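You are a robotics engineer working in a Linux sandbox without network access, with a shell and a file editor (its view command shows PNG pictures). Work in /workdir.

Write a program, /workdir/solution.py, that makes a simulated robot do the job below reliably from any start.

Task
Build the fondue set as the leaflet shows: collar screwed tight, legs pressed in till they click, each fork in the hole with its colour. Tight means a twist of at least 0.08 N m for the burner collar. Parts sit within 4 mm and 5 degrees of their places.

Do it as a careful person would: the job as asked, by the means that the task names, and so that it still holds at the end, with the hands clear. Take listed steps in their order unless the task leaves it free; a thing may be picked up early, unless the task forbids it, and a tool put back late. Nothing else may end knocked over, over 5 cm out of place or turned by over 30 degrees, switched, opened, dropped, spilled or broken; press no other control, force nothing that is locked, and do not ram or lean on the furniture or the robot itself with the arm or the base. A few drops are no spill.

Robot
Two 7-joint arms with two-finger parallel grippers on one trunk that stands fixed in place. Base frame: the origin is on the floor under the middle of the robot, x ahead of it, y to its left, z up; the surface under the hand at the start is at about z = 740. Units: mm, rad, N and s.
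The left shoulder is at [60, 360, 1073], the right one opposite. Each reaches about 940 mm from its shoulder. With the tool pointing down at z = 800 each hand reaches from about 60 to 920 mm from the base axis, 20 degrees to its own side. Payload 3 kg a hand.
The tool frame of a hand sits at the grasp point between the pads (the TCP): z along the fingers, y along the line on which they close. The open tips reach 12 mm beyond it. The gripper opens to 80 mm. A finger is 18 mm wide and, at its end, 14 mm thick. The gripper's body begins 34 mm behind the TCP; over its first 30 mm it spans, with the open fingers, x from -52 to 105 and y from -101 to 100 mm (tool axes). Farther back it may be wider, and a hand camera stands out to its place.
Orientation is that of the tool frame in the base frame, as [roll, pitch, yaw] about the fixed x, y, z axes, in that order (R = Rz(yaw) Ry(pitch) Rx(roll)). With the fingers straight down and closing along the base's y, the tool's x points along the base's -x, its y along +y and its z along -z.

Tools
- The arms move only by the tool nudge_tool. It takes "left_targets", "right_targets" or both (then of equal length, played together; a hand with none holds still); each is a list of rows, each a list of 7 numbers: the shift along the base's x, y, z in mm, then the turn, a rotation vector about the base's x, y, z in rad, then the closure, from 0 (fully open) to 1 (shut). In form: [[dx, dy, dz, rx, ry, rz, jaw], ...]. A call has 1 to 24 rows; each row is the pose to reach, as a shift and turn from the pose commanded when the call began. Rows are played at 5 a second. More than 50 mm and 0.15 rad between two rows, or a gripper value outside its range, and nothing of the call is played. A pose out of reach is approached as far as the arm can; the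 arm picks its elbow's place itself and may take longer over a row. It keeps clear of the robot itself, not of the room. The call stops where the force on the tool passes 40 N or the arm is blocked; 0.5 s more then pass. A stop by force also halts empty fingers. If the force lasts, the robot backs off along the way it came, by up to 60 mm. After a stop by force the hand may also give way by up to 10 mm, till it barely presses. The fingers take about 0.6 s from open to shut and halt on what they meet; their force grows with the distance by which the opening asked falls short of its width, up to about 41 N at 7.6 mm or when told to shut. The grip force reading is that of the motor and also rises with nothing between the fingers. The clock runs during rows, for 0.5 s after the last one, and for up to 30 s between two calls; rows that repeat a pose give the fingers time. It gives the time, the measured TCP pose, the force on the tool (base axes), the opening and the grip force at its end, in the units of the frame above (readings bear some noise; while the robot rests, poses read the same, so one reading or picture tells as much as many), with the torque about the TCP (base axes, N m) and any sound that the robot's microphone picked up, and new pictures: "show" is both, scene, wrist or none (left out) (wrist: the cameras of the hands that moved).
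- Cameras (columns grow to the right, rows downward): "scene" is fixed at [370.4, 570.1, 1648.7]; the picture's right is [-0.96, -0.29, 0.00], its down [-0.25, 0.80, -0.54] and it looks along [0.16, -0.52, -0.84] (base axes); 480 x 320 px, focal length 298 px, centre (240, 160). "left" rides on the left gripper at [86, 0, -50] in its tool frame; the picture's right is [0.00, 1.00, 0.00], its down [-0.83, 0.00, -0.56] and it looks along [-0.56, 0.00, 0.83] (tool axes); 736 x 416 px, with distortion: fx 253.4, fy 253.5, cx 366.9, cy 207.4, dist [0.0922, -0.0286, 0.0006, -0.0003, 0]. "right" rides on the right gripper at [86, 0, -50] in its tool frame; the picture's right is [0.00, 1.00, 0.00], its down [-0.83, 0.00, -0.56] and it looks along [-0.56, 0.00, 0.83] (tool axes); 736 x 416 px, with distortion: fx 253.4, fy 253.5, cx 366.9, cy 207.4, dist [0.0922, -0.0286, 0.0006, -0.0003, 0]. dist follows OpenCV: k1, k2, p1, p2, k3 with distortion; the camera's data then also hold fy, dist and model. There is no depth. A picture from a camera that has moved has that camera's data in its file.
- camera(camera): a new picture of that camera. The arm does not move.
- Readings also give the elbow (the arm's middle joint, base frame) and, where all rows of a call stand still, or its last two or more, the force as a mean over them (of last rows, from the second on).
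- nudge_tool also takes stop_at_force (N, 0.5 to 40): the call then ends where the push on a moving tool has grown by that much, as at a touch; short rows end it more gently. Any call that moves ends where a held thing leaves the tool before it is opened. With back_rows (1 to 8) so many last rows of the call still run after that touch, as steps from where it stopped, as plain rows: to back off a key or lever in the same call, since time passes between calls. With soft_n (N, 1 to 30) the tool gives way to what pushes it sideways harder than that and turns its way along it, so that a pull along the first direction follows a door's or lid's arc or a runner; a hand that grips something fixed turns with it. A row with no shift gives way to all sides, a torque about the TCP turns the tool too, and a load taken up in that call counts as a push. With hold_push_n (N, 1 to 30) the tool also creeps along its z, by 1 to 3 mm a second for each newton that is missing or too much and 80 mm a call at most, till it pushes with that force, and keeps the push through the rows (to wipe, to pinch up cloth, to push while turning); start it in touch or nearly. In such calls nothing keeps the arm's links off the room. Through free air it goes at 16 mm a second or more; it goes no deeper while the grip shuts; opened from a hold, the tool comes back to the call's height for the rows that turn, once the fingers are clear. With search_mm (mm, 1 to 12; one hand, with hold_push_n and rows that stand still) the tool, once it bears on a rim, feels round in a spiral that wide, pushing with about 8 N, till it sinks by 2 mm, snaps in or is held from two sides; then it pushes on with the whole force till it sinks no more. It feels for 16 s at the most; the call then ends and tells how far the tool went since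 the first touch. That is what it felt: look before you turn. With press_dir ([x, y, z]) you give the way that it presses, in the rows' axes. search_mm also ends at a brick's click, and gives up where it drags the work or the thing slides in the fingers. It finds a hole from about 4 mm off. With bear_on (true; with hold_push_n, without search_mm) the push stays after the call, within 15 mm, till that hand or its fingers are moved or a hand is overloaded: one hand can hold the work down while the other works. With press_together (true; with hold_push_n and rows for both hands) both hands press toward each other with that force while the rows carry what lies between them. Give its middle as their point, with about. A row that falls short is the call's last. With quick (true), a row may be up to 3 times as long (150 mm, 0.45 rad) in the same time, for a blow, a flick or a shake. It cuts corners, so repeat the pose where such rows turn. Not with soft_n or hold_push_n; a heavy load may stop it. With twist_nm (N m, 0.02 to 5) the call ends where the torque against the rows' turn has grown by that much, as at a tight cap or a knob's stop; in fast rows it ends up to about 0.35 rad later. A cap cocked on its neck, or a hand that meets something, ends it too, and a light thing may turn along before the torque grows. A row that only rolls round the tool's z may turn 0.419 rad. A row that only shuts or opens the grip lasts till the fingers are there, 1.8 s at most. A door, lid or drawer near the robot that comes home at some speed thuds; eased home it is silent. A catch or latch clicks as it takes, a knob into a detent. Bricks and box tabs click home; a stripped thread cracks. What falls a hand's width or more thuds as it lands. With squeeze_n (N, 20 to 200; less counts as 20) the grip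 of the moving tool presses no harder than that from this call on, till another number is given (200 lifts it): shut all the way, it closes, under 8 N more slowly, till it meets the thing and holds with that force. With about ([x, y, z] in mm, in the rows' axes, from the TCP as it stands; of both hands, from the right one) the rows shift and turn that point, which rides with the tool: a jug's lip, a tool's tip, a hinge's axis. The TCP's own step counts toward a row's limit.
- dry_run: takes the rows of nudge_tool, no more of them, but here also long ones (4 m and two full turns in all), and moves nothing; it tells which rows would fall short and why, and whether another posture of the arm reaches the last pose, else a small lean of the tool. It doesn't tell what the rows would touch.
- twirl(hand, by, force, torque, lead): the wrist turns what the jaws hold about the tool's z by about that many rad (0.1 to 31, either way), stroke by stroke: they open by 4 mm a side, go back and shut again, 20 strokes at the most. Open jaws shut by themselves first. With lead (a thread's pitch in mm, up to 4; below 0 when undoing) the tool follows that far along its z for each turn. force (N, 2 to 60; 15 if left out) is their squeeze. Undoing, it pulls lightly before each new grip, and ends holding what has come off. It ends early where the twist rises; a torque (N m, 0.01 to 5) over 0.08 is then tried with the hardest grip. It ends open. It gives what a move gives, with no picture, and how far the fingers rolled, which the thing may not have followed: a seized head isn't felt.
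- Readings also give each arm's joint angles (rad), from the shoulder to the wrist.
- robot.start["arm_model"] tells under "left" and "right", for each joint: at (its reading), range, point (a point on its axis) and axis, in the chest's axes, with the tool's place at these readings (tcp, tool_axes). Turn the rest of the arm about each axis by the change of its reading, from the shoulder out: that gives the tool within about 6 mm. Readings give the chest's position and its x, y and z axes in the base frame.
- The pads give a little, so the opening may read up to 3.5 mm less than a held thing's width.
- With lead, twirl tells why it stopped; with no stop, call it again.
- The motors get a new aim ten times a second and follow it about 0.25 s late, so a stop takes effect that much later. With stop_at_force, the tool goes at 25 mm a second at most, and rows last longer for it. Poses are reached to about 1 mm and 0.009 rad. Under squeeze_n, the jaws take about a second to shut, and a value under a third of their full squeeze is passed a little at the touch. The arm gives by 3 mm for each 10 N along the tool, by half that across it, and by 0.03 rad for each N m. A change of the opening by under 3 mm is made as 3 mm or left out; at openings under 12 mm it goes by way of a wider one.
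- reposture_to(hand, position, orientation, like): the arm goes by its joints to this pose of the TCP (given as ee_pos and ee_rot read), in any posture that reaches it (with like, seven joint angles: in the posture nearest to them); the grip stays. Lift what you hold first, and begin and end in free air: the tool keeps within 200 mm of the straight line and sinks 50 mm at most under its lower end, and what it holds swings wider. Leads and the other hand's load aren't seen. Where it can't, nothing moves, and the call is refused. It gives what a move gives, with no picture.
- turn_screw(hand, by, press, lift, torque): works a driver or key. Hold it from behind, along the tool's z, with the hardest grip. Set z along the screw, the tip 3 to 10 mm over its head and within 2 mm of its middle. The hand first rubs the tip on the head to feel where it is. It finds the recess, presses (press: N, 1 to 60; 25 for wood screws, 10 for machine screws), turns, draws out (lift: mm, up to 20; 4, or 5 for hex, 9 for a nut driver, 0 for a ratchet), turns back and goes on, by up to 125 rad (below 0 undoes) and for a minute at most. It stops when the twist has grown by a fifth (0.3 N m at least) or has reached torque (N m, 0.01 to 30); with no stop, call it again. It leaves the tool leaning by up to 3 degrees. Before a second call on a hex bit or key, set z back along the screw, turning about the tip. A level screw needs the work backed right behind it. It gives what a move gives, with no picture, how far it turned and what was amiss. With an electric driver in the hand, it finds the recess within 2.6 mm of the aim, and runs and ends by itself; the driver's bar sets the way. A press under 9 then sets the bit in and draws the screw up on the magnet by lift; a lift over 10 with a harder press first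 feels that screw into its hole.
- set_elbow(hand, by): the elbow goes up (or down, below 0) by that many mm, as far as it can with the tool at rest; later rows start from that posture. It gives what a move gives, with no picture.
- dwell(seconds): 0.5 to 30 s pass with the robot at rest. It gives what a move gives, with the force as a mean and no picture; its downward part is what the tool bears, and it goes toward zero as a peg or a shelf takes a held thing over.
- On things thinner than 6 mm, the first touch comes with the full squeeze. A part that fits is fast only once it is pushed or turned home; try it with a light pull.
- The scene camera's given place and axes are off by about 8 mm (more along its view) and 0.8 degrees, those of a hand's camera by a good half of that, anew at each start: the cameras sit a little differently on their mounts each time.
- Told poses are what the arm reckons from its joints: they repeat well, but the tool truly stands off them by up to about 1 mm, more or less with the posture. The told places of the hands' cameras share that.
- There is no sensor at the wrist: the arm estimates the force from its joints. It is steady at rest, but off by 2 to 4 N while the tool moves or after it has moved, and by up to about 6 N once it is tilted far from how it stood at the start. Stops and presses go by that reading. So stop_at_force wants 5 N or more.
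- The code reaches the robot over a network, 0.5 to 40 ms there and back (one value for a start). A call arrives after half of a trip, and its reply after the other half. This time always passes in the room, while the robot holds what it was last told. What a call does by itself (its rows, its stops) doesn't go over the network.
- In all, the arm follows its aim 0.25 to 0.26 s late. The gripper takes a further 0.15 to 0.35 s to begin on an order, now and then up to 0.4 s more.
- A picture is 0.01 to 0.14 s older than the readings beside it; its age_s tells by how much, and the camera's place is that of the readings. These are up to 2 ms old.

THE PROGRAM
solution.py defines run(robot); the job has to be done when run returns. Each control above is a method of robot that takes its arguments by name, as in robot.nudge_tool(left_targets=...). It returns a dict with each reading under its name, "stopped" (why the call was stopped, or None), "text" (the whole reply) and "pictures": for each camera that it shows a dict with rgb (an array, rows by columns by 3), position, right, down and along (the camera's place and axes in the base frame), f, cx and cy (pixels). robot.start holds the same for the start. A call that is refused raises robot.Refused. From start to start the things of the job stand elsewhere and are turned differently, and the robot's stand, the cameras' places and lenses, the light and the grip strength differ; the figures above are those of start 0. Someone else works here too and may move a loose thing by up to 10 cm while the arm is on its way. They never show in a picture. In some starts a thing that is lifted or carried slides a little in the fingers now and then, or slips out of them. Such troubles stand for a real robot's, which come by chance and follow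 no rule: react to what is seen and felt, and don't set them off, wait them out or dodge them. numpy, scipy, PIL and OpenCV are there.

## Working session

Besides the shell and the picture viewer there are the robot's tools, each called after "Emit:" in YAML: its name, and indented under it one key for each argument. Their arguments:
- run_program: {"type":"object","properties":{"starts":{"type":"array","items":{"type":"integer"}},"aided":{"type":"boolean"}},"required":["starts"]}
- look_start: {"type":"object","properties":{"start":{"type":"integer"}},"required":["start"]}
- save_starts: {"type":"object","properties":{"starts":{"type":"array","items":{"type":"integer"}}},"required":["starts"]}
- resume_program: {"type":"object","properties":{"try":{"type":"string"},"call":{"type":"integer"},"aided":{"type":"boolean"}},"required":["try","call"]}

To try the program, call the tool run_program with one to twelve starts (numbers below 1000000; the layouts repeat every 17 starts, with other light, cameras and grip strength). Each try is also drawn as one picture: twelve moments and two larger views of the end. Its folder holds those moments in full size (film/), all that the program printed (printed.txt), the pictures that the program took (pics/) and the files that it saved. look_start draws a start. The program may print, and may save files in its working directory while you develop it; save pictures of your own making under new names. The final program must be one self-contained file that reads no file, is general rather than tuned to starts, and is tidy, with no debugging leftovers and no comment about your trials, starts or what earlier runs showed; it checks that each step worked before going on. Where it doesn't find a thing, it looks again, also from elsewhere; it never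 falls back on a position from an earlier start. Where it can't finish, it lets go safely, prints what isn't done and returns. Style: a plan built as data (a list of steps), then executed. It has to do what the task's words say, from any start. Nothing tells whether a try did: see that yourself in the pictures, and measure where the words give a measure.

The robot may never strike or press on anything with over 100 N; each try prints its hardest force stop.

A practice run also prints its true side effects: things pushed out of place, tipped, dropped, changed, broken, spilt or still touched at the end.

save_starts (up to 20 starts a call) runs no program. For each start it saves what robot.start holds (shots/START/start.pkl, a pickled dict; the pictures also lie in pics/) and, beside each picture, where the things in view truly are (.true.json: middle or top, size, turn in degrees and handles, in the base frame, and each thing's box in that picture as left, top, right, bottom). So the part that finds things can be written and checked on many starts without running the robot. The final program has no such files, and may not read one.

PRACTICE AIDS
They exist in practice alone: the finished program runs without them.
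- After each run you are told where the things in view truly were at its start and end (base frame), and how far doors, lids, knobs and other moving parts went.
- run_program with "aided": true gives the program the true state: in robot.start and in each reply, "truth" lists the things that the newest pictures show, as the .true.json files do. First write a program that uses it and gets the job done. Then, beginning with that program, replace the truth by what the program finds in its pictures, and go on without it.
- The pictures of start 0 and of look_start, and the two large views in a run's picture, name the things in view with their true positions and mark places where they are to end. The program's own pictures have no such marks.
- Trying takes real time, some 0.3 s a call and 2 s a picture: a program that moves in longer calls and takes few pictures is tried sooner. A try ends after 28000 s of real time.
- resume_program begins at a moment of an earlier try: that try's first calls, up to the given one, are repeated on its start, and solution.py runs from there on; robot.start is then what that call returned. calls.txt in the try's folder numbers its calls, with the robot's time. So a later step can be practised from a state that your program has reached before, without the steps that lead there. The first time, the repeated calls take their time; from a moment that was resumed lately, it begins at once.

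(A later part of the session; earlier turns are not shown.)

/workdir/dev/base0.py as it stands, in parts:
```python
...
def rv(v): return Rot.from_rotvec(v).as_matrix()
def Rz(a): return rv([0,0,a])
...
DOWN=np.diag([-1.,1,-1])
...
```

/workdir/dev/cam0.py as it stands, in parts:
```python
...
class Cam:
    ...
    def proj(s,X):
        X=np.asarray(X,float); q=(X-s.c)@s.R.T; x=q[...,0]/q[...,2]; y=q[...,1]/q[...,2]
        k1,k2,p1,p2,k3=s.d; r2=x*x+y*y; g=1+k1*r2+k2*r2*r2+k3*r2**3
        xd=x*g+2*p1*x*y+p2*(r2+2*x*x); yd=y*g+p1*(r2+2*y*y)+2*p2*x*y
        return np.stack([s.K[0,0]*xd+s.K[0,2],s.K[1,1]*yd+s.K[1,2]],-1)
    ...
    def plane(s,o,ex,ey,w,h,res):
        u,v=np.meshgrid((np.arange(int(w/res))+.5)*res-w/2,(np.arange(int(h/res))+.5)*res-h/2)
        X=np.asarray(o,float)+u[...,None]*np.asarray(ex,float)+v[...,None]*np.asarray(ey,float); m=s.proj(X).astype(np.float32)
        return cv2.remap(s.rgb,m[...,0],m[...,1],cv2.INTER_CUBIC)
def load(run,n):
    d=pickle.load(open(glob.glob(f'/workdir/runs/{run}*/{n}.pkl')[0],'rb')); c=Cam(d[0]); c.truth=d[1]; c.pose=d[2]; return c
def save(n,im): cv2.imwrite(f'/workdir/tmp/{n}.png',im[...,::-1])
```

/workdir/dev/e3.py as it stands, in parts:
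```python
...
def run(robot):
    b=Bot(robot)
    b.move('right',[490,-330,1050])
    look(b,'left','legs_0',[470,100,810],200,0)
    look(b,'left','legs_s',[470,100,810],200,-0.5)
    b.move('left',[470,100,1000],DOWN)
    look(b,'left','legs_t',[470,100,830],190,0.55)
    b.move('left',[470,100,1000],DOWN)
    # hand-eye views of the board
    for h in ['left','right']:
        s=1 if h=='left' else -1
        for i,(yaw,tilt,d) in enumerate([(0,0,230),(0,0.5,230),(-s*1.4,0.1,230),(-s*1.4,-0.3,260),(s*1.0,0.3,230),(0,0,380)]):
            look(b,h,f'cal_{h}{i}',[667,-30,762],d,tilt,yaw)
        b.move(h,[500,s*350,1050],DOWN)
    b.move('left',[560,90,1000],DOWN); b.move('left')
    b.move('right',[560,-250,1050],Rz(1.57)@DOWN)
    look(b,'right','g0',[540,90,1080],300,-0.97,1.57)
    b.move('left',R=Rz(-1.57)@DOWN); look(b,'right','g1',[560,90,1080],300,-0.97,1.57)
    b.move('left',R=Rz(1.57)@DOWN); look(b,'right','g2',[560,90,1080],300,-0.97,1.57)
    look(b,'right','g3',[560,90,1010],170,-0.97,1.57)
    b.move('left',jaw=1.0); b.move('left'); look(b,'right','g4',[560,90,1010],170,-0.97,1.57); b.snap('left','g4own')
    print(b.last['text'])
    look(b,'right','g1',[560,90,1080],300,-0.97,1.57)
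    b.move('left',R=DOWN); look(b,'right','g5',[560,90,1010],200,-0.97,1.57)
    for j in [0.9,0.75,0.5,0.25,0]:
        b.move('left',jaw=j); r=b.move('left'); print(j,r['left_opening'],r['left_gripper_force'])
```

Emit:
run_program:
  starts: [0]

```text
start 0: the program ran to its end; ended at 98 s after 90 calls; force stops 0; side effects: none; picture: runs/005_start0/film.png
truly, at the start (base frame, mm): fondue board middle [667.0, -30.0, 761.0], turned -89.0 degrees; burner bowl middle [495.0, -261.0, 753.0], turned -99.0 degrees; fuel cup middle [461.0, -187.0, 756.0], turned -175.0 degrees; snuffer middle [471.0, -9.0, 753.0], turned -75.0 degrees; pot ring middle [518.0, -458.0, 748.0], turned -22.0 degrees; cheese pot middle [766.0, -388.0, 778.0], turned 90.0 degrees; fork rail middle [745.0, 340.0, 762.0], turned -177.0 degrees; red dipping fork middle [531.0, 318.0, 760.0], turned -95.0 degrees; yellow dipping fork middle [540.0, 420.0, 760.0], turned -95.0 degrees; green dipping fork middle [526.0, 250.0, 760.0], turned -95.0 degrees; blue dipping fork middle [537.0, 386.0, 760.0], turned -95.0 degrees; white dipping fork middle [529.0, 284.0, 760.0], turned -95.0 degrees; purple dipping fork middle [534.0, 352.0, 760.0], turned -95.0 degrees; pickle bowl middle [826.0, 214.0, 761.0], turned -136.0 degrees; pickle bowl middle [846.0, 87.0, 761.0], turned 131.0 degrees; pickle bowl middle [839.0, -168.0, 761.0], turned -43.0 degrees
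truly, at the end (base frame, mm): fondue board middle [667.0, -30.0, 761.0], turned -89.0 degrees; burner bowl middle [495.0, -261.0, 753.0], turned -99.0 degrees; fuel cup middle [461.0, -187.0, 756.0], turned -175.0 degrees; snuffer middle [471.0, -9.0, 753.0], turned -75.0 degrees; cheese pot middle [766.0, -388.0, 778.0], turned 90.0 degrees; fork rail middle [745.0, 340.0, 762.0], turned -177.0 degrees; red dipping fork middle [531.0, 318.0, 760.0], turned -95.0 degrees; yellow dipping fork middle [540.0, 420.0, 760.0], turned -95.0 degrees; green dipping fork middle [526.0, 250.0, 760.0], turned -95.0 degrees; blue dipping fork middle [537.0, 386.0, 760.0], turned -95.0 degrees; white dipping fork middle [529.0, 284.0, 760.0], turned -95.0 degrees; purple dipping fork middle [534.0, 352.0, 760.0], turned -95.0 degrees; pickle bowl middle [826.0, 214.0, 761.0], turned -136.0 degrees; pickle bowl middle [846.0, 87.0, 761.0], turned 131.0 degrees; pickle bowl middle [839.0, -168.0, 761.0], turned -43.0 degrees; burner collar middle [474.0, -108.0, 752.0], turned 62.0 degrees
9.9
left_gripper_force: 0.0
left_joint angles: [0.456, 1.26, 0.187, 0.445, 0.021, 1.782, 0.545]
left_elbow: [346.0, 203.1, 1092.1]
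left hand out of reach, approached as far as the arm can: row 4 (row 4: the arm is stretched; short by 16.0 mm and 0.105 rad)
right_ee_pos: [490.0, -329.6, 1050.2]
right_ee_rot: [-3.142, 0.0, -3.141]
right_ft_force: [2.2, -0.9, 1.8]
right_moment: [0.02, 0.17, 0.18]
right_opening: 79.9
right_gripper_force: 0.0
right_joint angles: [0.101, -0.326, -0.03, 2.478, -0.012, 0.99, 0.08]
right_elbow: [37.0, -365.0, 1398.8]
left joints allow a turn about the tool's z of: [4.189, -1.571]
chest position: [0.0, -0.2, 1073.1]
chest axes: [[1.0, 0.0, 0.0], [0.0, 1.0, 0.0], [0.0, 0.0, 1.0]]
STOP None t: 38.5
left_ee_pos: [500.1, 349.9, 1050.1]
left_ee_rot: [-3.14, -0.004, 3.14]
left_ft_force: [0.8, 1.6, -0.1]
left_moment: [-0.14, 0.17, 0.15]
left_opening: 79.9
left_gripper_force: 0.0
left_joint angles: [0.194, -0.3, -0.166, 2.447, -0.056, 0.993, 0.065]
left_elbow: [48.0, 375.9, 1399.0]
right_ee_pos: [691.9, -29.7, 906.1]
right_ee_rot: [-3.14, -0.468, -3.138]
right_ft_force: [0.4, -1.4, 0.0]
right_moment: [0.06, -0.06, 0.03]
right_opening: 79.9
right_gripper_force: 0.0
right_joint angles: [0.356, 1.21, 0.211, 0.538, 0.007, 1.826, 0.471]
right_elbow: [358.1, -231.0, 1108.9]
right hand out of reach, approached as far as the arm can: row 4 (row 4: the arm is stretched; short by 5.0 mm and 0.035 rad)
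right joints allow a turn about the tool's z of: [1.571, -4.189]
chest position: [-0.2, -0.4, 1073.1]
chest axes: [[1.0, -0.0001, 0.0002], [0.0001, 1.0, 0.0001], [-0.0002, -0.0001, 1.0]]
t: 81.3
left_ee_pos: [560.0, 90.0, 1000.8]
left_ee_rot: [-3.138, 0.0, -1.571]
left_ft_force: [1.0, 1.1, -0.1]
left_mean force: [0.94, 1.13, -0.02]
left_moment: [-0.01, 0.22, -0.07]
left_opening: 0.0
left_gripper_force: 31.4
left_joint angles: [0.471, 0.136, 0.024, 2.086, -0.007, 0.916, 2.072]
left_elbow: [170.0, 301.9, 1374.8]
right_ee_pos: [560.1, 9.8, 1052.2]
right_ee_rot: [3.131, 0.967, -1.578]
right_ft_force: [3.6, 3.3, 1.2]
right_mean force: [3.65, 3.32, 1.28]
right_moment: [-0.47, 0.1, 0.2]
right_opening: 79.9
right_gripper_force: 0.0
right_joint angles: [0.548, 0.131, -0.07, 2.115, 1.3, 0.873, -1.988]
right_elbow: [168.0, -300.9, 1375.0]
right joints allow a turn about the tool's z of: [4.014, -1.571]
chest position: [0.0, -0.2, 1073.1]
chest axes: [[1.0, 0.0, 0.0], [0.0, 1.0, 0.0], [0.0, 0.0, 1.0]]
0.9 8.1 0.0
0.75 20.0 0.1
0.5 40.0 0.0
0.25 59.9 0.0
0 79.9 0.1
```

```bash
cd /workdir/dev; python3 - <<'E'
from cam0 import *
from base0 import *
np.set_printoptions(precision=3,suppress=True,linewidth=200)
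for h in ['left','right']:
  for i in range(6):
    c=load('005',f'cal_{h}{i}'); p,R=c.pose; print(h,R.T@(c.c-p),R.T@c.R[2],R.T@c.R[0])
def grid(im,w,h,res,step=20):
    im=im.copy()
    for v in range(-int(w/2//step)*step,int(w/2)+1,step):
        x=int((v+w/2)/res); cv2.line(im,(x,0),(x,im.shape[0]),(0,255,255),1); cv2.putText(im,str(v),(x+2,12),0,.35,(255,0,0),1)
    for v in range(-int(h/2//step)*step,int(h/2)+1,step):
        y=int((v+h/2)/res); cv2.line(im,(0,y),(im.shape[1],y),(0,255,255),1); cv2.putText(im,str(-v),(2,y-2),0,.35,(255,0,0),1)
    return im
ims=[]
for n in ['g0','g2','g1']:
    c=load('005',n); im=c.plane([560,90,1100],[1,0,0],[0,0,-1],300,300,0.6); ims.append(cv2.addWeighted(im,.7,grid(im,300,300,.6),.3,0))
r1=np.hstack(ims); ims=[]
for n in ['g3','g4','g5']:
    c=load('005',n); im=c.plane([560,90,1020],[1,0,0],[0,0,-1],150,100,0.3); ims.append(cv2.addWeighted(im,.7,grid(im,150,100,.3,10),.3,0))
r2=np.hstack(ims)
r3=np.hstack([cv2.resize(load('005',n).rgb[60:310,218:518][::-1,::-1],(500,416),interpolation=cv2.INTER_CUBIC) for n in ['legs_0','legs_s','legs_t']])
save('a',np.vstack([r1,r2,r3]))
E
```

```text
left [ 86.1    -0.122 -51.5  ] [-0.562 -0.001  0.827] [-0.001  1.     0.001]
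left [ 86.598  -0.282 -51.591] [-0.562 -0.002  0.827] [-0.002  1.     0.001]
left [ 86.129   0.018 -51.518] [-0.564 -0.001  0.826] [-0.     1.     0.001]
left [ 85.689   0.112 -51.527] [-0.563 -0.001  0.826] [0.    1.    0.001]
left [ 86.499  -0.154 -51.467] [-0.562 -0.002  0.827] [-0.     1.     0.002]
left [ 86.307  -0.058 -51.555] [-0.563 -0.002  0.826] [-0.001  1.     0.002]
right [ 86.3    -0.229 -49.6  ] [-0.562 -0.003  0.827] [-0.001  1.     0.003]
right [ 86.396  -0.682 -49.442] [-0.563 -0.001  0.827] [-0.002  1.     0.001]
right [ 86.174   0.936 -49.376] [-0.562 -0.     0.827] [0.001 1.    0.001]
right [ 86.324   0.562 -49.837] [-0.56  -0.001  0.828] [-0.001  1.     0.   ]
right [ 85.589  -0.665 -49.831] [-0.563 -0.001  0.826] [-0.001  1.     0.001]
right [ 86.298  -0.404 -49.629] [-0.563 -0.002  0.827] [-0.     1.     0.002]
```

View /workdir/tmp/a.png

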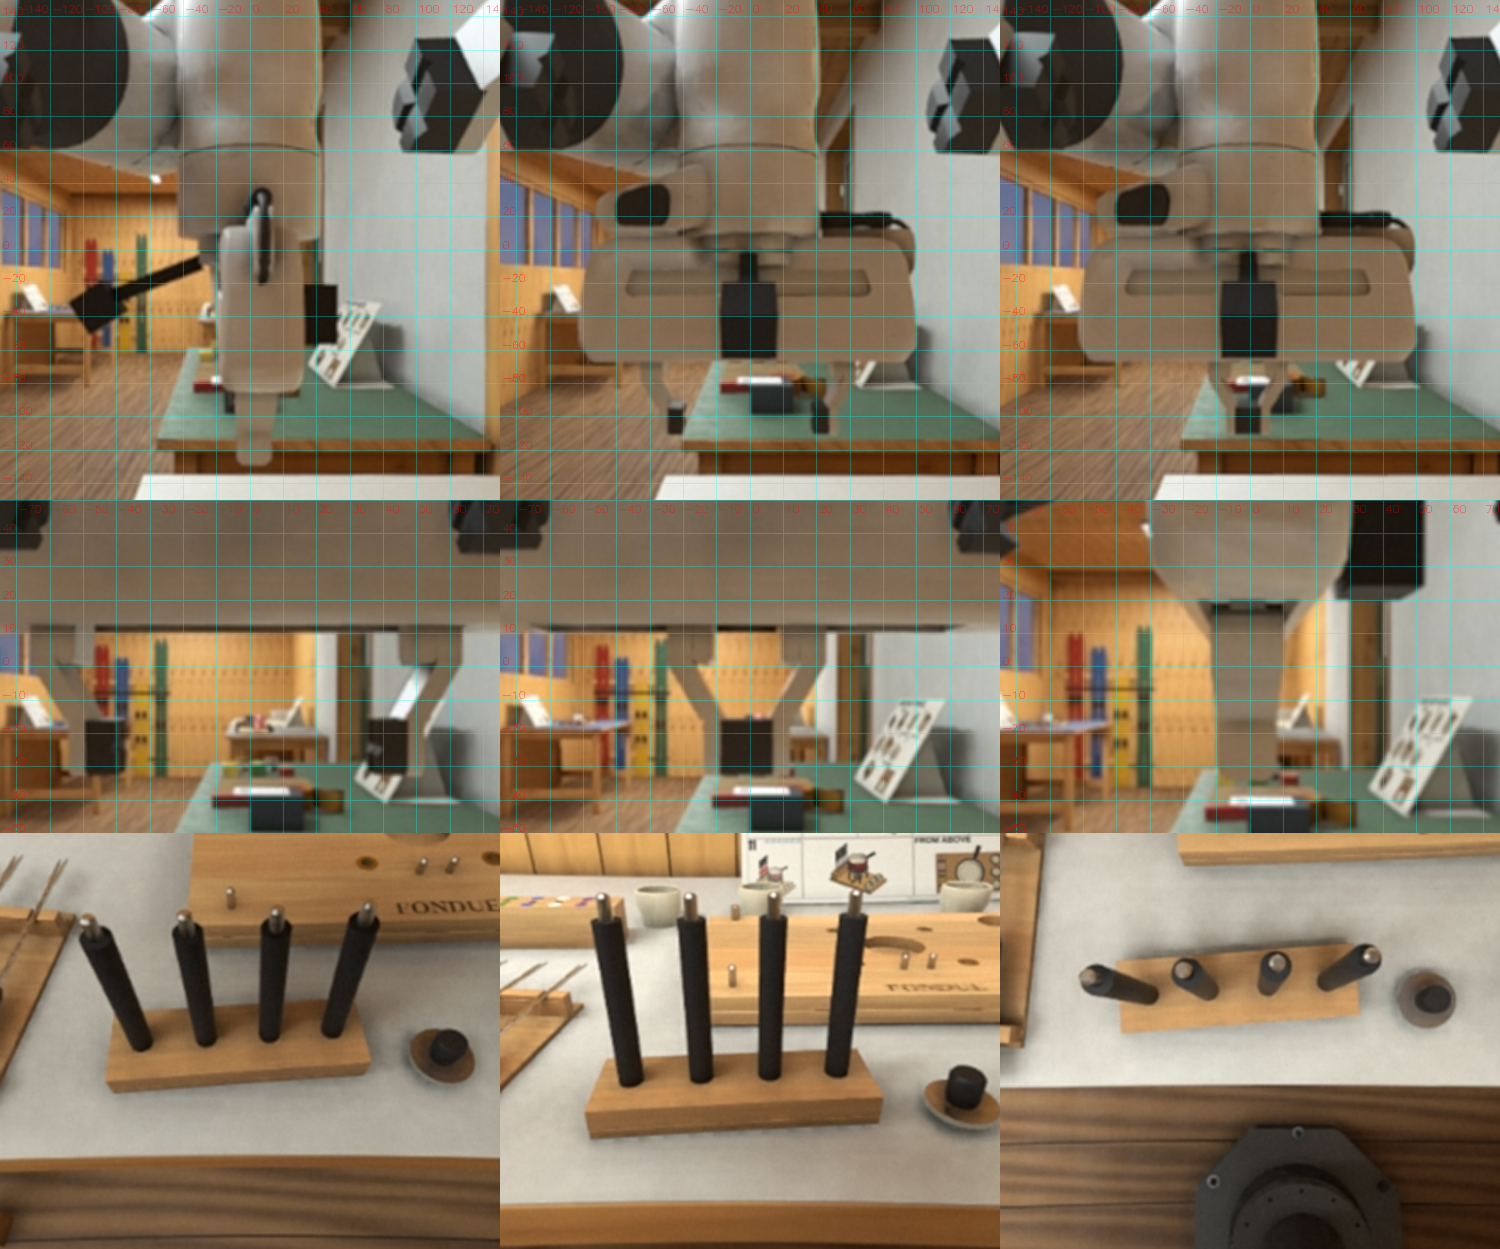

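```bash
cd /workdir/dev; cat > meas.py <<'E'
from cam0 import *
from base0 import Rot,rv,Rz,rpy,DOWN
from scipy.optimize import least_squares
from scipy.ndimage import map_coordinates
import copy
np.set_printoptions(precision=2,suppress=True,linewidth=200)
def circ(x,y,z,r,n=48,vis=0):
    a=np.arange(n)*2*np.pi/n; d=np.c_[np.cos(a),np.sin(a),0*a]
    return np.c_[np.array([x,y,z])+r*d, np.c_[-d[:,1],d[:,0],0*a], d*vis, 0*a]
def line(a,b,n=20,vis=(0,0,0),r=0):
    a=np.array(a,float);b=np.array(b,float);t=((np.arange(n)+.5)/n)[:,None]
    return np.c_[a+(b-a)*t,np.tile((b-a)/np.linalg.norm(b-a),(n,1)),np.tile(vis,(n,1)),np.full(n,r)]
def rod(a,b,r,n=12): return np.r_[line(a,b,n,r=r),line(a,b,n,r=-r)]
def place(M,p,R,c):
    X=M[:,:3]@R.T+p; T=M[:,3:6]@R.T; N=M[:,6:9]@R.T; v=c.c-X
    s=np.cross(T,v); d=np.linalg.norm(s,axis=1,keepdims=True); s/=d; r=M[:,9:10]
    X=X+r*s*np.sqrt(1-np.minimum((r/d)**2,.9))+np.cross(s,T)*r*r/d
    return X,T,(N*v).sum(1)>=0
def corr(c,e,mode='cam'):
    c=copy.copy(c)
    if mode=='tool':
        p,R=c.pose; c.c=p+R@np.array([86,0,-50.]); c.R=np.array([[0,1,0],[-.8274,0,-.5616],[-.5616,0,.8274]])@R.T
    c.c=c.c+c.R.T@e[:3]; c.R=rv(np.array(e[3:])/100).T@c.R; return c
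def edges(c,X,T,vis,w,vmax=285):
    if not hasattr(c,'L'): c.L=cv2.GaussianBlur(c.rgb.astype(np.float32),(0,0),0.6)
    u=c.proj(X); t=c.proj(X+.1*T)-u; t/=np.linalg.norm(t,axis=1,keepdims=True); n=np.c_[t[:,1],-t[:,0]]
    s=np.arange(-w-1,w+1.01,.25); q=(u[:,None]+s[None,:,None]*n[:,None]).astype(np.float32)
    I=sum(cv2.remap(c.L,(q+k*t[:,None])[...,0].astype(np.float32),(q+k*t[:,None])[...,1].astype(np.float32),cv2.INTER_CUBIC) for k in(-1,0,1))/3
    g=np.linalg.norm(I[:,4:]-I[:,:-4],axis=2); s=s[2:-2]
    k=np.argmax((g*np.exp(-.5*(s/w)**2))[:,2:-2],1)+2
    i=np.arange(len(k))
    for _ in range(3): k=np.clip(k+(g[i,np.minimum(k+1,len(s)-1)]>g[i,k])-(g[i,k-1]>g[i,k]).astype(int),2,len(s)-3)
    a,b,d=g[i,k-2],g[i,k],g[i,k+2]; off=s[k]+.25*(a-d)/np.minimum(a-2*b+d,-1e-6)
    ok=vis&(b>=a)&(b>=d)&(b>3)&(u[:,0]>8)&(u[:,0]<728)&(u[:,1]>8)&((u[:,1]<vmax)|((abs(u[:,0]-367)<85)&(u[:,1]<385)))&((X-c.c)@c.R[2]>30)&(np.abs(((X-c.c)@c.R[0])/((X-c.c)@c.R[2]))<1.5)
    return u+n*off[:,None],n,ok,b
def fit(x0,fn,ws=(8,5,3,2,1.5),prior=None,verb=True):
    x=np.array(x0,float)
    for w in ws:
        obs=[edges(c,*place(M,p,R,c),w) for c,M,p,R in fn(x)]
        def res(x): 
            r=[(((c.proj(place(M,p,R,c)[0])-u)*n).sum(1)*np.minimum(b/12,1))[ok] for (c,M,p,R),(u,n,ok,b) in zip(fn(x),obs)]
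            return np.concatenate(r+[(x-x0)*0.01]+([prior(x)] if prior else []))
        s=least_squares(res,x,loss='cauchy',f_scale=w/5,x_scale=1.,max_nfev=15); x=s.x
    if verb: print('mad',round(float(np.median(abs(s.fun))),3),len(s.fun))
    return x
def draw(items,name,s=3,pad=15,cols=3,size=None):
    ims=[]
    for c,M,p,R in items:
        X,T,vis=place(M,p,R,c); u=c.proj(X)[vis]; u=u[(u>0).all(1)&(u<[736,416]).all(1)]
        if not len(u): continue
        lo=np.maximum(u.min(0)-pad,0).astype(int); hi=np.minimum(u.max(0)+pad,[736,416]).astype(int)
        k=(size or 420)/max(hi-lo); im=cv2.resize(c.rgb[lo[1]:hi[1],lo[0]:hi[0]],None,fx=k,fy=k,interpolation=cv2.INTER_CUBIC)
        for q in (u-lo+.5)*k-.5: cv2.circle(im,tuple(int(v) for v in q*16),14,(0,255,0),-1,cv2.LINE_AA,4)
        o=np.zeros((size or 420,size or 420,3),np.uint8); o[:im.shape[0],:im.shape[1]]=im[:len(o),:len(o)]; ims.append(o[::-1,::-1])
    while len(ims)%cols: ims.append(ims[0]*0)
    o=np.vstack([np.hstack(ims[i:i+cols]) for i in range(0,len(ims),cols)])
    if name: save(name,o)
    return o
E
cat > m1.py <<'E'
from meas import *
V={h:[load('005',f'cal_{h}{i}') for i in range(6)] for h in ['left','right']}
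V['right']+=[load('004',n) for n in['boardR_0','boardR_t','boardC_0','boardC_t']]; V['left']+=[load('004',n) for n in['boardL_0','boardL_t']]
def board(g):
    a,rb,rc,rr,ry,rx,oy,ox=g
    return np.concatenate([circ(ox+sx*a,oy+sy*a,0,rb,20) for sx in(-1,1) for sy in(-1,1)]+[circ(ox,oy,0,rc)]+[circ(k*rx,ry,0,rr) for k in(-1,0,1)]+[line([105,-175,0],[105,175,0],30,(1,0,30)),line([-105,-175,0],[-105,175,0],30,(-1,0,30)),line([-105,175,0],[105,175,0],20,(0,1,30)),line([-105,-175,0],[105,-175,0],20,(0,-1,30))])
for mode in ['cam','tool']:
    def fn(x):
        M=board(x[16:]); return [(corr(c,x[4+6*k:10+6*k],mode),M,x[:3],Rz(np.radians(x[3]))) for k,h in enumerate(V) for c in V[h]]
    x=fit([667,-30,762,1]+[0]*12+[44,8.2,27.3,25.5,-135,66,0,0],fn,ws=(12,10,8,5,3,2,1.5))
    print(mode,x[:4],x[4:10],x[10:16],x[16:])
    for c,M,p,R in fn(x):
        y=fit([0,0,0,0],lambda y:[(c,M,p+y[:3],Rz(np.radians(y[3]))@R)],ws=(3,2,1.5),verb=False); print(y,end=' ')
    print()
    if mode=='cam': pickle.dump(x,open('cal0.pkl','wb')); draw(fn(x)[:6],'a',size=500)
E
python3 m1.py
```

```text
mad 0.233 5635
cam [666.21 -30.86 765.69   1.26] [-0.85 -6.48  7.11 -0.87  0.08  0.36] [  0.3    3.46 -12.08   0.9   -0.05  -0.21] [  45.38    7.82   27.24   25.28 -134.87   66.06    0.09    0.01]
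[ 0.37  0.19 -0.29 -0.07] [-0.07 -0.09  0.16 -0.07] [ 0.5   0.95  0.11 -0.07] [ 0.49  0.15 -0.16 -0.06] [ 0.86 -0.3  -0.25 -0.05] [ 0.59 -0.2  -0.29 -0.04] [ 0.1   0.01  0.1  -0.  ] [-0.39 -0.35  0.23 -0.09] [-0.1   0.08 -0.    0.05] [ 0.12 -0.26 -0.18  0.02] [-0.21  0.29 -0.35  0.1 ] [-0.31  0.52 -0.44  0.08] [-0.18 -0.34 -0.03  0.04] [-0.32 -0.11 -0.32  0.13] [-0.23  0.05  0.13  0.04] [ 0.    0.07  0.16 -0.  ] [-0.24  0.08 -0.    0.05] [ 0.11 -0.38 -0.32 -0.01] 
mad 0.191 5651
tool [666.77 -29.97 765.55   1.33] [-0.57 -5.56  5.93 -1.    0.04  0.18] [  0.66   3.11 -11.43   0.68  -0.18  -0.3 ] [  45.38    7.83   27.23   25.24 -134.88   65.99   -0.      0.04]
[ 0.12 -0.1   0.03 -0.03] [ 0.13  0.14 -0.01  0.01] [ 0.3   0.28 -0.12 -0.05] [ 0.09 -0.37 -0.23 -0.07] [ 0.05 -0.04 -0.16 -0.04] [ 0.14 -0.03 -0.37 -0.02] [ 0.02 -0.32 -0.05 -0.01] [-0.05 -0.32  0.18  0.01] [-0.07  0.2   0.03 -0.01] [ 0.11 -0.04 -0.36  0.05] [ 0.1  -0.07 -0.05 -0.02] [-0.33  0.54  0.07  0.05] [-0.18 -0.3  -0.27  0.04] [-0.32 -0.09 -0.3   0.07] [ 0.04  0.25  0.11 -0.02] [-0.08 -0.04  0.06  0.03] [-0.13 -0.2   0.15  0.  ] [-0.03 -0.1  -0.11  0.03] 
```

```bash
cd /workdir/dev; cat >> m1.py <<'E'
def cf(c,k):
    c.K=c.K+np.array([[k[0],0,k[1]],[0,k[0],k[2]],[0,0,0]]); return c
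def fn(x):
    M=board(x[16:24]); return [(cf(corr(c,x[4+6*k:10+6*k],mode),x[24+3*k:27+3*k]),M,x[:3],Rz(np.radians(x[3]))) for k,h in enumerate(V) for c in V[h]]
pickle.dump(x,open('cal0.pkl','wb'))
x2=fit(np.r_[x,np.zeros(6)],fn,ws=(3,2,1.5)); x=x2
print(mode,x[:4],x[4:10],x[10:16],x[16:])
E
sed -i "s/for mode in \['cam','tool'\]/for mode in ['tool']/" m1.py; python3 m1.py | tail -2; ls ../runs/005_start0/pics | head -5; cat ../runs/005_start0/pics/004_left.json
```

```text
mad 0.187 5651
tool [666.72 -29.96 765.69   1.35] [-0.46 -5.51  6.34 -0.7   0.08  0.16] [  0.51   3.15 -10.93   0.94  -0.14  -0.29] [  45.39    7.84   27.24   25.25 -134.95   66.02   -0.02    0.11   -0.75    0.25   -0.81   -0.88   -0.06   -0.69]
000_left.json
000_left.png
000_right.json
000_right.png
000_scene.json
{"position": [357.0, 100.2, 976.9], "right": [0.0006, 1.0, -0.0014], "down": [0.8272, 0.0002, 0.562], "along": [0.562, -0.0014, -0.8272], "f": 253.4, "cx": 366.9, "cy": 207.4, "fy": 253.5, "dist": [0.0922, -0.0286, 0.0006, -0.0003, 0], "model": "radial", "age_s": 0.025}
```

```bash
cd /workdir/dev; cat > m2.py <<'E'
from meas import *
x=pickle.load(open('cal0.pkl','rb')); E={'L':x[4:10],'R':x[10:16]}
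def vs(n,h,run='004',k='0ts'): return [corr(load(run,f'{n}_{v}'),E[h],'tool') for v in k]
I=np.eye(3); Z=740
out=[]
def go(name,V,model,x0,ws=(8,5,3,2,1.5),show=True):
    fn=lambda x:[(c,model(*x[3:]),np.array([x[0],x[1],Z]),Rz(np.radians(x[2]))) for c in V]
    x=fit(x0,fn,ws); print(name,x); 
    if show: out.append(draw(fn(x)[:3],None,size=330))
    return x
if __name__=='__main__':
    go('cup',vs('cup','R'),lambda r,h,ro:np.r_[circ(0,0,h,r),rod([0,0,5],[0,0,h-2],ro)],[461,-187,0,20.3,33,22])
    go('collar',vs('collar','R')+vs('snuf','R'),lambda r,h,ri,rd,d:np.concatenate([circ(0,0,h,r),circ(0,0,h,ri)]+[circ(rd*np.cos(a),rd*np.sin(a),h,d,6) for a in np.arange(12)*np.pi/6]),[474,-108,2,29,24,12,21,2.5])
    go('snuf',vs('snuf','R'),lambda r,h,rk,hk:np.r_[circ(0,0,h,r),circ(0,0,hk,rk,24),rod([0,0,14],[0,0,23],rk)],[471,-9,0,17.5,8,7.5,25],ws=(4,3,2,1.5))
    go('bowl',vs('bowl','R'),lambda r,ri,h,w,hz,k0,k1,kw,kz:np.r_[circ(0,0,h,r),circ(0,0,h,ri),line([-30,w,hz],[-55,w,hz],10),line([-30,-w,hz],[-55,-w,hz],10),line([-k0,kw,kz],[-k1,kw,kz],8),line([-k0,-kw,kz],[-k1,-kw,kz],8),line([-k0,-4,kz],[-k0,4,kz],4),line([-k1,-4,kz],[-k1,4,kz],4)],[524.3,-265.6,-9,26.5,23,27,6,15,62,85,7,24],ws=(6,4,3,2,1.5))
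    save('a',np.vstack(out)); out.clear()
    go('ring',vs('ring','R'),lambda r,ri,h,rh,d:np.concatenate([circ(0,0,h,r),circ(0,0,h,ri)]+[circ(rh*np.cos(a),rh*np.sin(a),h,d,12) for a in np.pi/4+np.arange(4)*np.pi/2]),[518,-458,-22,76,44,10,64,3.7],ws=(5,3,2,1.5))
    go('pot',vs('pot','R'),lambda r,ri,h,h0,h1,hr,L,rf,hf:np.r_[circ(0,0,h,r),circ(0,0,h,ri),rod([90,0,h0],[145,0,h1],hr),line([L,-4,h1+3],[L,4,h1+3],4),circ(0,0,hf,rf)],[727,-388,0,72,68.5,72,62,68,9,151,50,5],ws=(8,5,3,2,1.5))
    go('pb',vs('pb','R')+[corr(load('004','boardR_0'),E['R'],'tool')],lambda r,ri,h,r2,h2:np.r_[circ(0,0,h,r),circ(0,0,h,ri),rod([0,0,3],[0,0,15],r2),rod([0,0,28],[0,0,38],h2)],[839,-168,0,27,24,41,23,27],ws=(4,3,2,1.5))
    def rail(h,p,d,rd,rh,e,r1,r2,w,l):
        return np.concatenate([circ((k-2.5)*p,s*d,h,rd,12) for k in range(6) for s in(-1,1)]+[circ((k-2.5)*p,0,h,rh,10) for k in range(6)]+[circ(-e,0,h,r1,12),circ(e,0,h,r2,12),line([-l,w,h],[l,w,h]),line([-l,-w,h],[l,-w,h]),line([l,-w,h],[l,w,h],8),line([-l,-w,h],[-l,w,h],8)])
    go('rail',vs('rail','L'),rail,[745,340,-87,45,26,13,6,4,88,3.7,5.5,22,100],ws=(5,3,2,1.5))
    save('b',np.vstack(out)); out.clear()
    a=cv2.imread('../tmp/a.png');b=cv2.imread('../tmp/b.png');cv2.imwrite('../tmp/a.png',np.hstack([a,b]))
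E
python3 m2.py
```

```text
mad 0.184 196
cup [ 460.28 -186.53    0.29   20.23   33.24   22.2 ]
mad 0.166 344
collar [ 472.   -107.85    1.63   28.92   27.16   12.55   20.69    2.32]
mad 0.234 260
snuf [470.84  -9.17   3.52  17.42   8.79   8.3   23.84]
mad 0.145 419
bowl [ 523.06 -265.86   -9.27   26.34   23.23   26.16    5.82   15.67   62.55   84.11    6.11   25.84]
mad 0.155 344
ring [ 517.69 -457.3   -21.49   75.86   43.9     8.74   64.1     3.57]
mad 0.286 459
pot [ 728.3  -385.58   -1.11   70.61   70.61   70.35   49.62   71.47   10.96  146.14   53.17    3.24]
mad 0.208 396
pb [ 837.97 -167.04   14.58   28.48   28.4    42.56   24.19   27.61]
mad 0.175 845
rail [744.42 340.33 -86.83  44.61  26.09  13.55   6.1    3.9   88.2    3.27   5.34  22.07 100.18]
```

View /workdir/tmp/a.png

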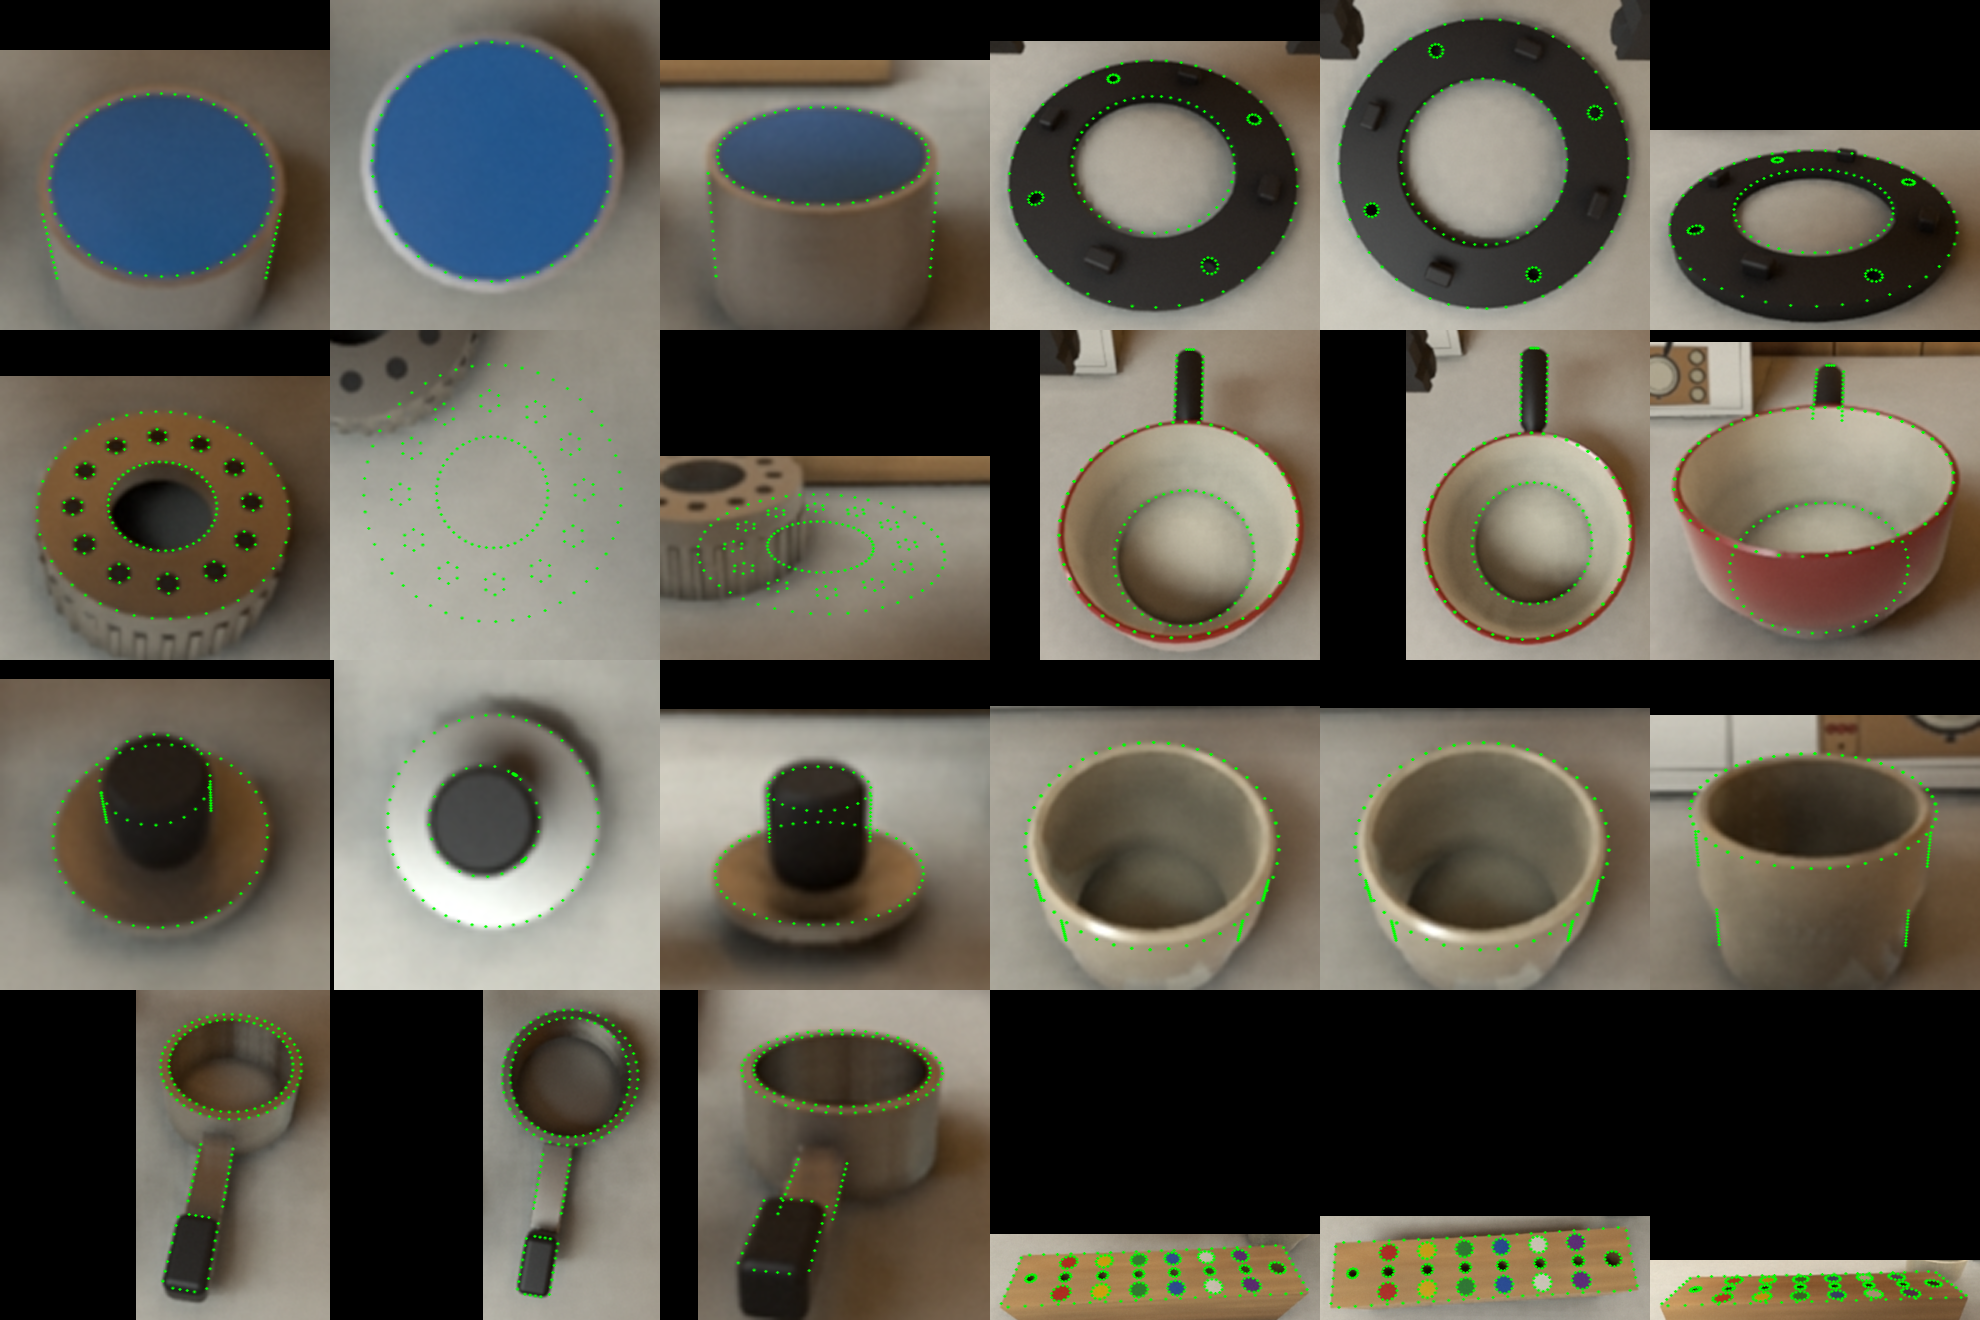

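```bash
cd /workdir/dev; cat > m3.py <<'E'
from m2 import *
def grid(im,w,h,res,step=20):
    o=im; im=im.copy()
    for v in range(-int(w/2//step)*step,int(w/2)+1,step):
        x=int((v+w/2)/res); cv2.line(im,(x,0),(x,im.shape[0]),(0,255,255),1); cv2.putText(o,str(v),(x+2,12),0,.35,(255,0,0),1)
    for v in range(-int(h/2//step)*step,int(h/2)+1,step):
        y=int((v+h/2)/res); cv2.line(im,(0,y),(im.shape[1],y),(0,255,255),1); cv2.putText(o,str(-v),(2,y-2),0,.35,(255,0,0),1)
    return cv2.addWeighted(o,.75,im,.25,0)
def pl(c,o,ex,ey,w,h,res,step=10): return grid(c.plane(o,ex,ey,w,h,res),w,h,res,step)
if __name__=='__main__':
    F=vs('forks','L'); R=Rz(np.radians(-5))
    a=pl(F[1],[532.5,335,760],R[:,0],-R[:,1],260,230,.3)
    Lg=vs('legs','L','005')
    def legs(p,r,h,hp,rp,bw,bl,bh): return np.concatenate([rod([0,(k-1.5)*p,30],[0,(k-1.5)*p,95],r) for k in range(4)]+[line([bw,-bl,bh],[bw,bl,bh]),line([-bw,-bl,bh],[-bw,bl,bh]),line([-bw,bl,bh],[bw,bl,bh],8),line([-bw,-bl,bh],[bw,-bl,bh],8)])
    c=Lg[2]; f=lambda x,y:[517.5-(x-1000)*.6,309.5-(y-833)*.6]
    print(c.hit([f(1119,962),f(1357,940),f(1360,1013),f(1121,1032)],758))
    P=c.hit([f(1119,962),f(1357,940),f(1360,1013),f(1121,1032)],758).mean(0)
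    x=go('legs',Lg,legs,[P[0],P[1],5,36,6,0,0,0,22,70,18],ws=(10,8,5,3,2,1.5))
    R=Rz(np.radians(x[2]))
    b=pl(Lg[1],[x[0],x[1],800],-R[:,1],[0,0,-1],160,140,.3)
    c=pl(vs('pot','R')[2],[728.3,-385.6,780],[0,-1,0],[0,0,-1],160,90,.3)
    r=np.vstack([b,c])[:len(a)]
    save('a',np.hstack([a,np.pad(r,((0,len(a)-len(r)),(0,0),(0,0)))]))
    B=[corr(load('004',n),E['R'],'tool') for n in['boardR_0','boardR_t','boardC_0','boardC_t']]+[corr(load('004',n),E['L'],'tool') for n in['boardL_0','boardL_t','legs_0','legs_s']]
    p=np.array([666.77,-29.97,765.55]); R=Rz(np.radians(1.33))
    for nm,x0 in [('near',[-88,145,3]),('far',[88,145,4.5]),('h1',[-55,11,3]),('h2',[-55,-11,3])]:
        print(nm,fit(x0,lambda x:[(c,rod([x[0],x[1],2],[x[0],x[1],12],x[2],6),p,R) for c in B],ws=(6,4,3,2)))
E
python3 m3.py
```

```text
[[643.15 214.93 758.  ]
 [704.43  -6.46 758.  ]
 [548.61  25.67 758.  ]
 [523.2  180.25 758.  ]]
mad 0.223 173
legs [604.92 103.34   4.48  40.21   9.79   0.     0.     0.    16.08  72.     9.45]
mad 0.141 67
near [-88.26 144.78   2.92]
mad 0.24 45
far [ 91.8  144.92   4.91]
mad 0.281 90
h1 [-58.07  10.26   2.89]
mad 0.22 82
h2 [-58.11 -10.67   2.9 ]
```

View /workdir/tmp/a.png

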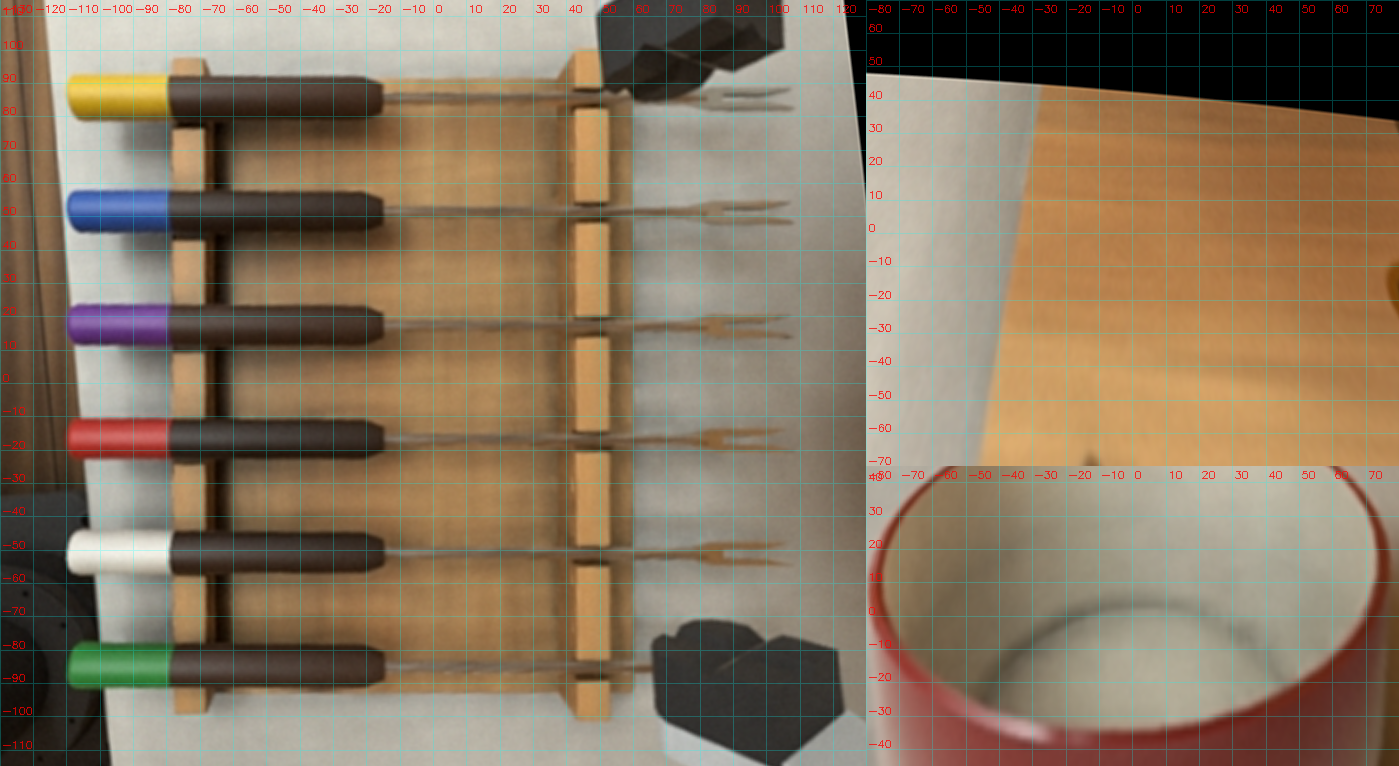

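```bash
cd /workdir/dev; cat > m4.py <<'E'
from m3 import *
Lg=vs('legs','L','005')
def legs(p,r,bw,bl,bh): return np.concatenate([rod([0,(k-1.5)*p,30],[0,(k-1.5)*p,95],r) for k in range(4)]+[line([bw,-bl,bh],[bw,bl,bh]),line([-bw,-bl,bh],[-bw,bl,bh]),line([-bw,bl,bh],[bw,bl,bh],8),line([-bw,-bl,bh],[bw,-bl,bh],8)])
c=Lg[1]; f=lambda x,y:[517.5-(x-1000)*.6,309.5-(y-833)*.6]
P=c.hit([f(1119,962),f(1357,940),f(1360,1013),f(1121,1032)],758); print(P); P=P.mean(0)
x=go('legs',Lg,legs,[P[0],P[1],5,36,6,22,70,18],ws=(10,8,5,3,2,1.5))
R=Rz(np.radians(x[2]))
b=pl(Lg[2],[x[0],x[1],800],-R[:,1],[0,0,-1],160,140,.25)
c=corr(load('004','ring_s'),E['R'],'tool'); d=np.array([728.3,-385.6,0])-c.c; d[2]=0; d/=np.linalg.norm(d)
c=pl(c,[728.3,-385.6,780],[d[1],-d[0],0],[0,0,-1],160,140,.25)
S=[corr(load('004',n),E['R'],'tool') for n in['lf2','lf3']]
save('a',np.hstack([b,c]))
B=[corr(load('004',n),E['R'],'tool') for n in['boardR_0','boardR_t','boardC_0','boardC_t']]+[corr(load('004',n),E['L'],'tool') for n in['boardL_0','boardL_t']]
p=np.array([666.77,-29.97,765.55]); R=Rz(np.radians(1.33))
for nm,o,r in [('centre',(0,0),27.2),('rec',(0,-135),25.2)]:
    def M(z): 
        m=circ(*o,z,r); m[:,6:8]=-(m[:,:2]-o); return m
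    print(nm,[fit([z0],lambda x:[(c,M(x[0]),p,R) for c in B],ws=(4,3,2)) for z0 in(-8,-12)])
for k in range(4):
    print(fit([x[0]-(k-1.5)*36*np.sin(np.radians(x[2])),x[1]+(k-1.5)*36,0,0,6],lambda y:[(c,rod([0,0,0],[0,0,65],y[4]),np.array([y[0],y[1],768]),rv([y[2]/57.3,y[3]/57.3,0])) for c in Lg],ws=(5,3,2)))
E
python3 m4.py
```

```text
[[494.36 178.87 758.  ]
 [507.52  35.17 758.  ]
 [463.35  33.93 758.  ]
 [452.28 177.12 758.  ]]
mad 0.11 442
legs [478.27 107.15   4.32  36.01   6.21  22.03  71.94  17.11]
mad 0.352 159
mad 0.342 159
centre [array([-11.46]), array([-11.46])]
mad 0.579 81
mad 0.283 92
rec [array([-4.96]), array([-11.35])]
mad 0.061 77
[482.29  53.34  -0.05  -0.11   6.2 ]
mad 0.101 77
[479.43  89.23  -0.03  -0.04   6.17]
mad 0.1 77
[477.05 125.13   0.05  -0.15   6.24]
mad 0.095 77
[474.26 161.07   0.03  -0.07   6.22]
```

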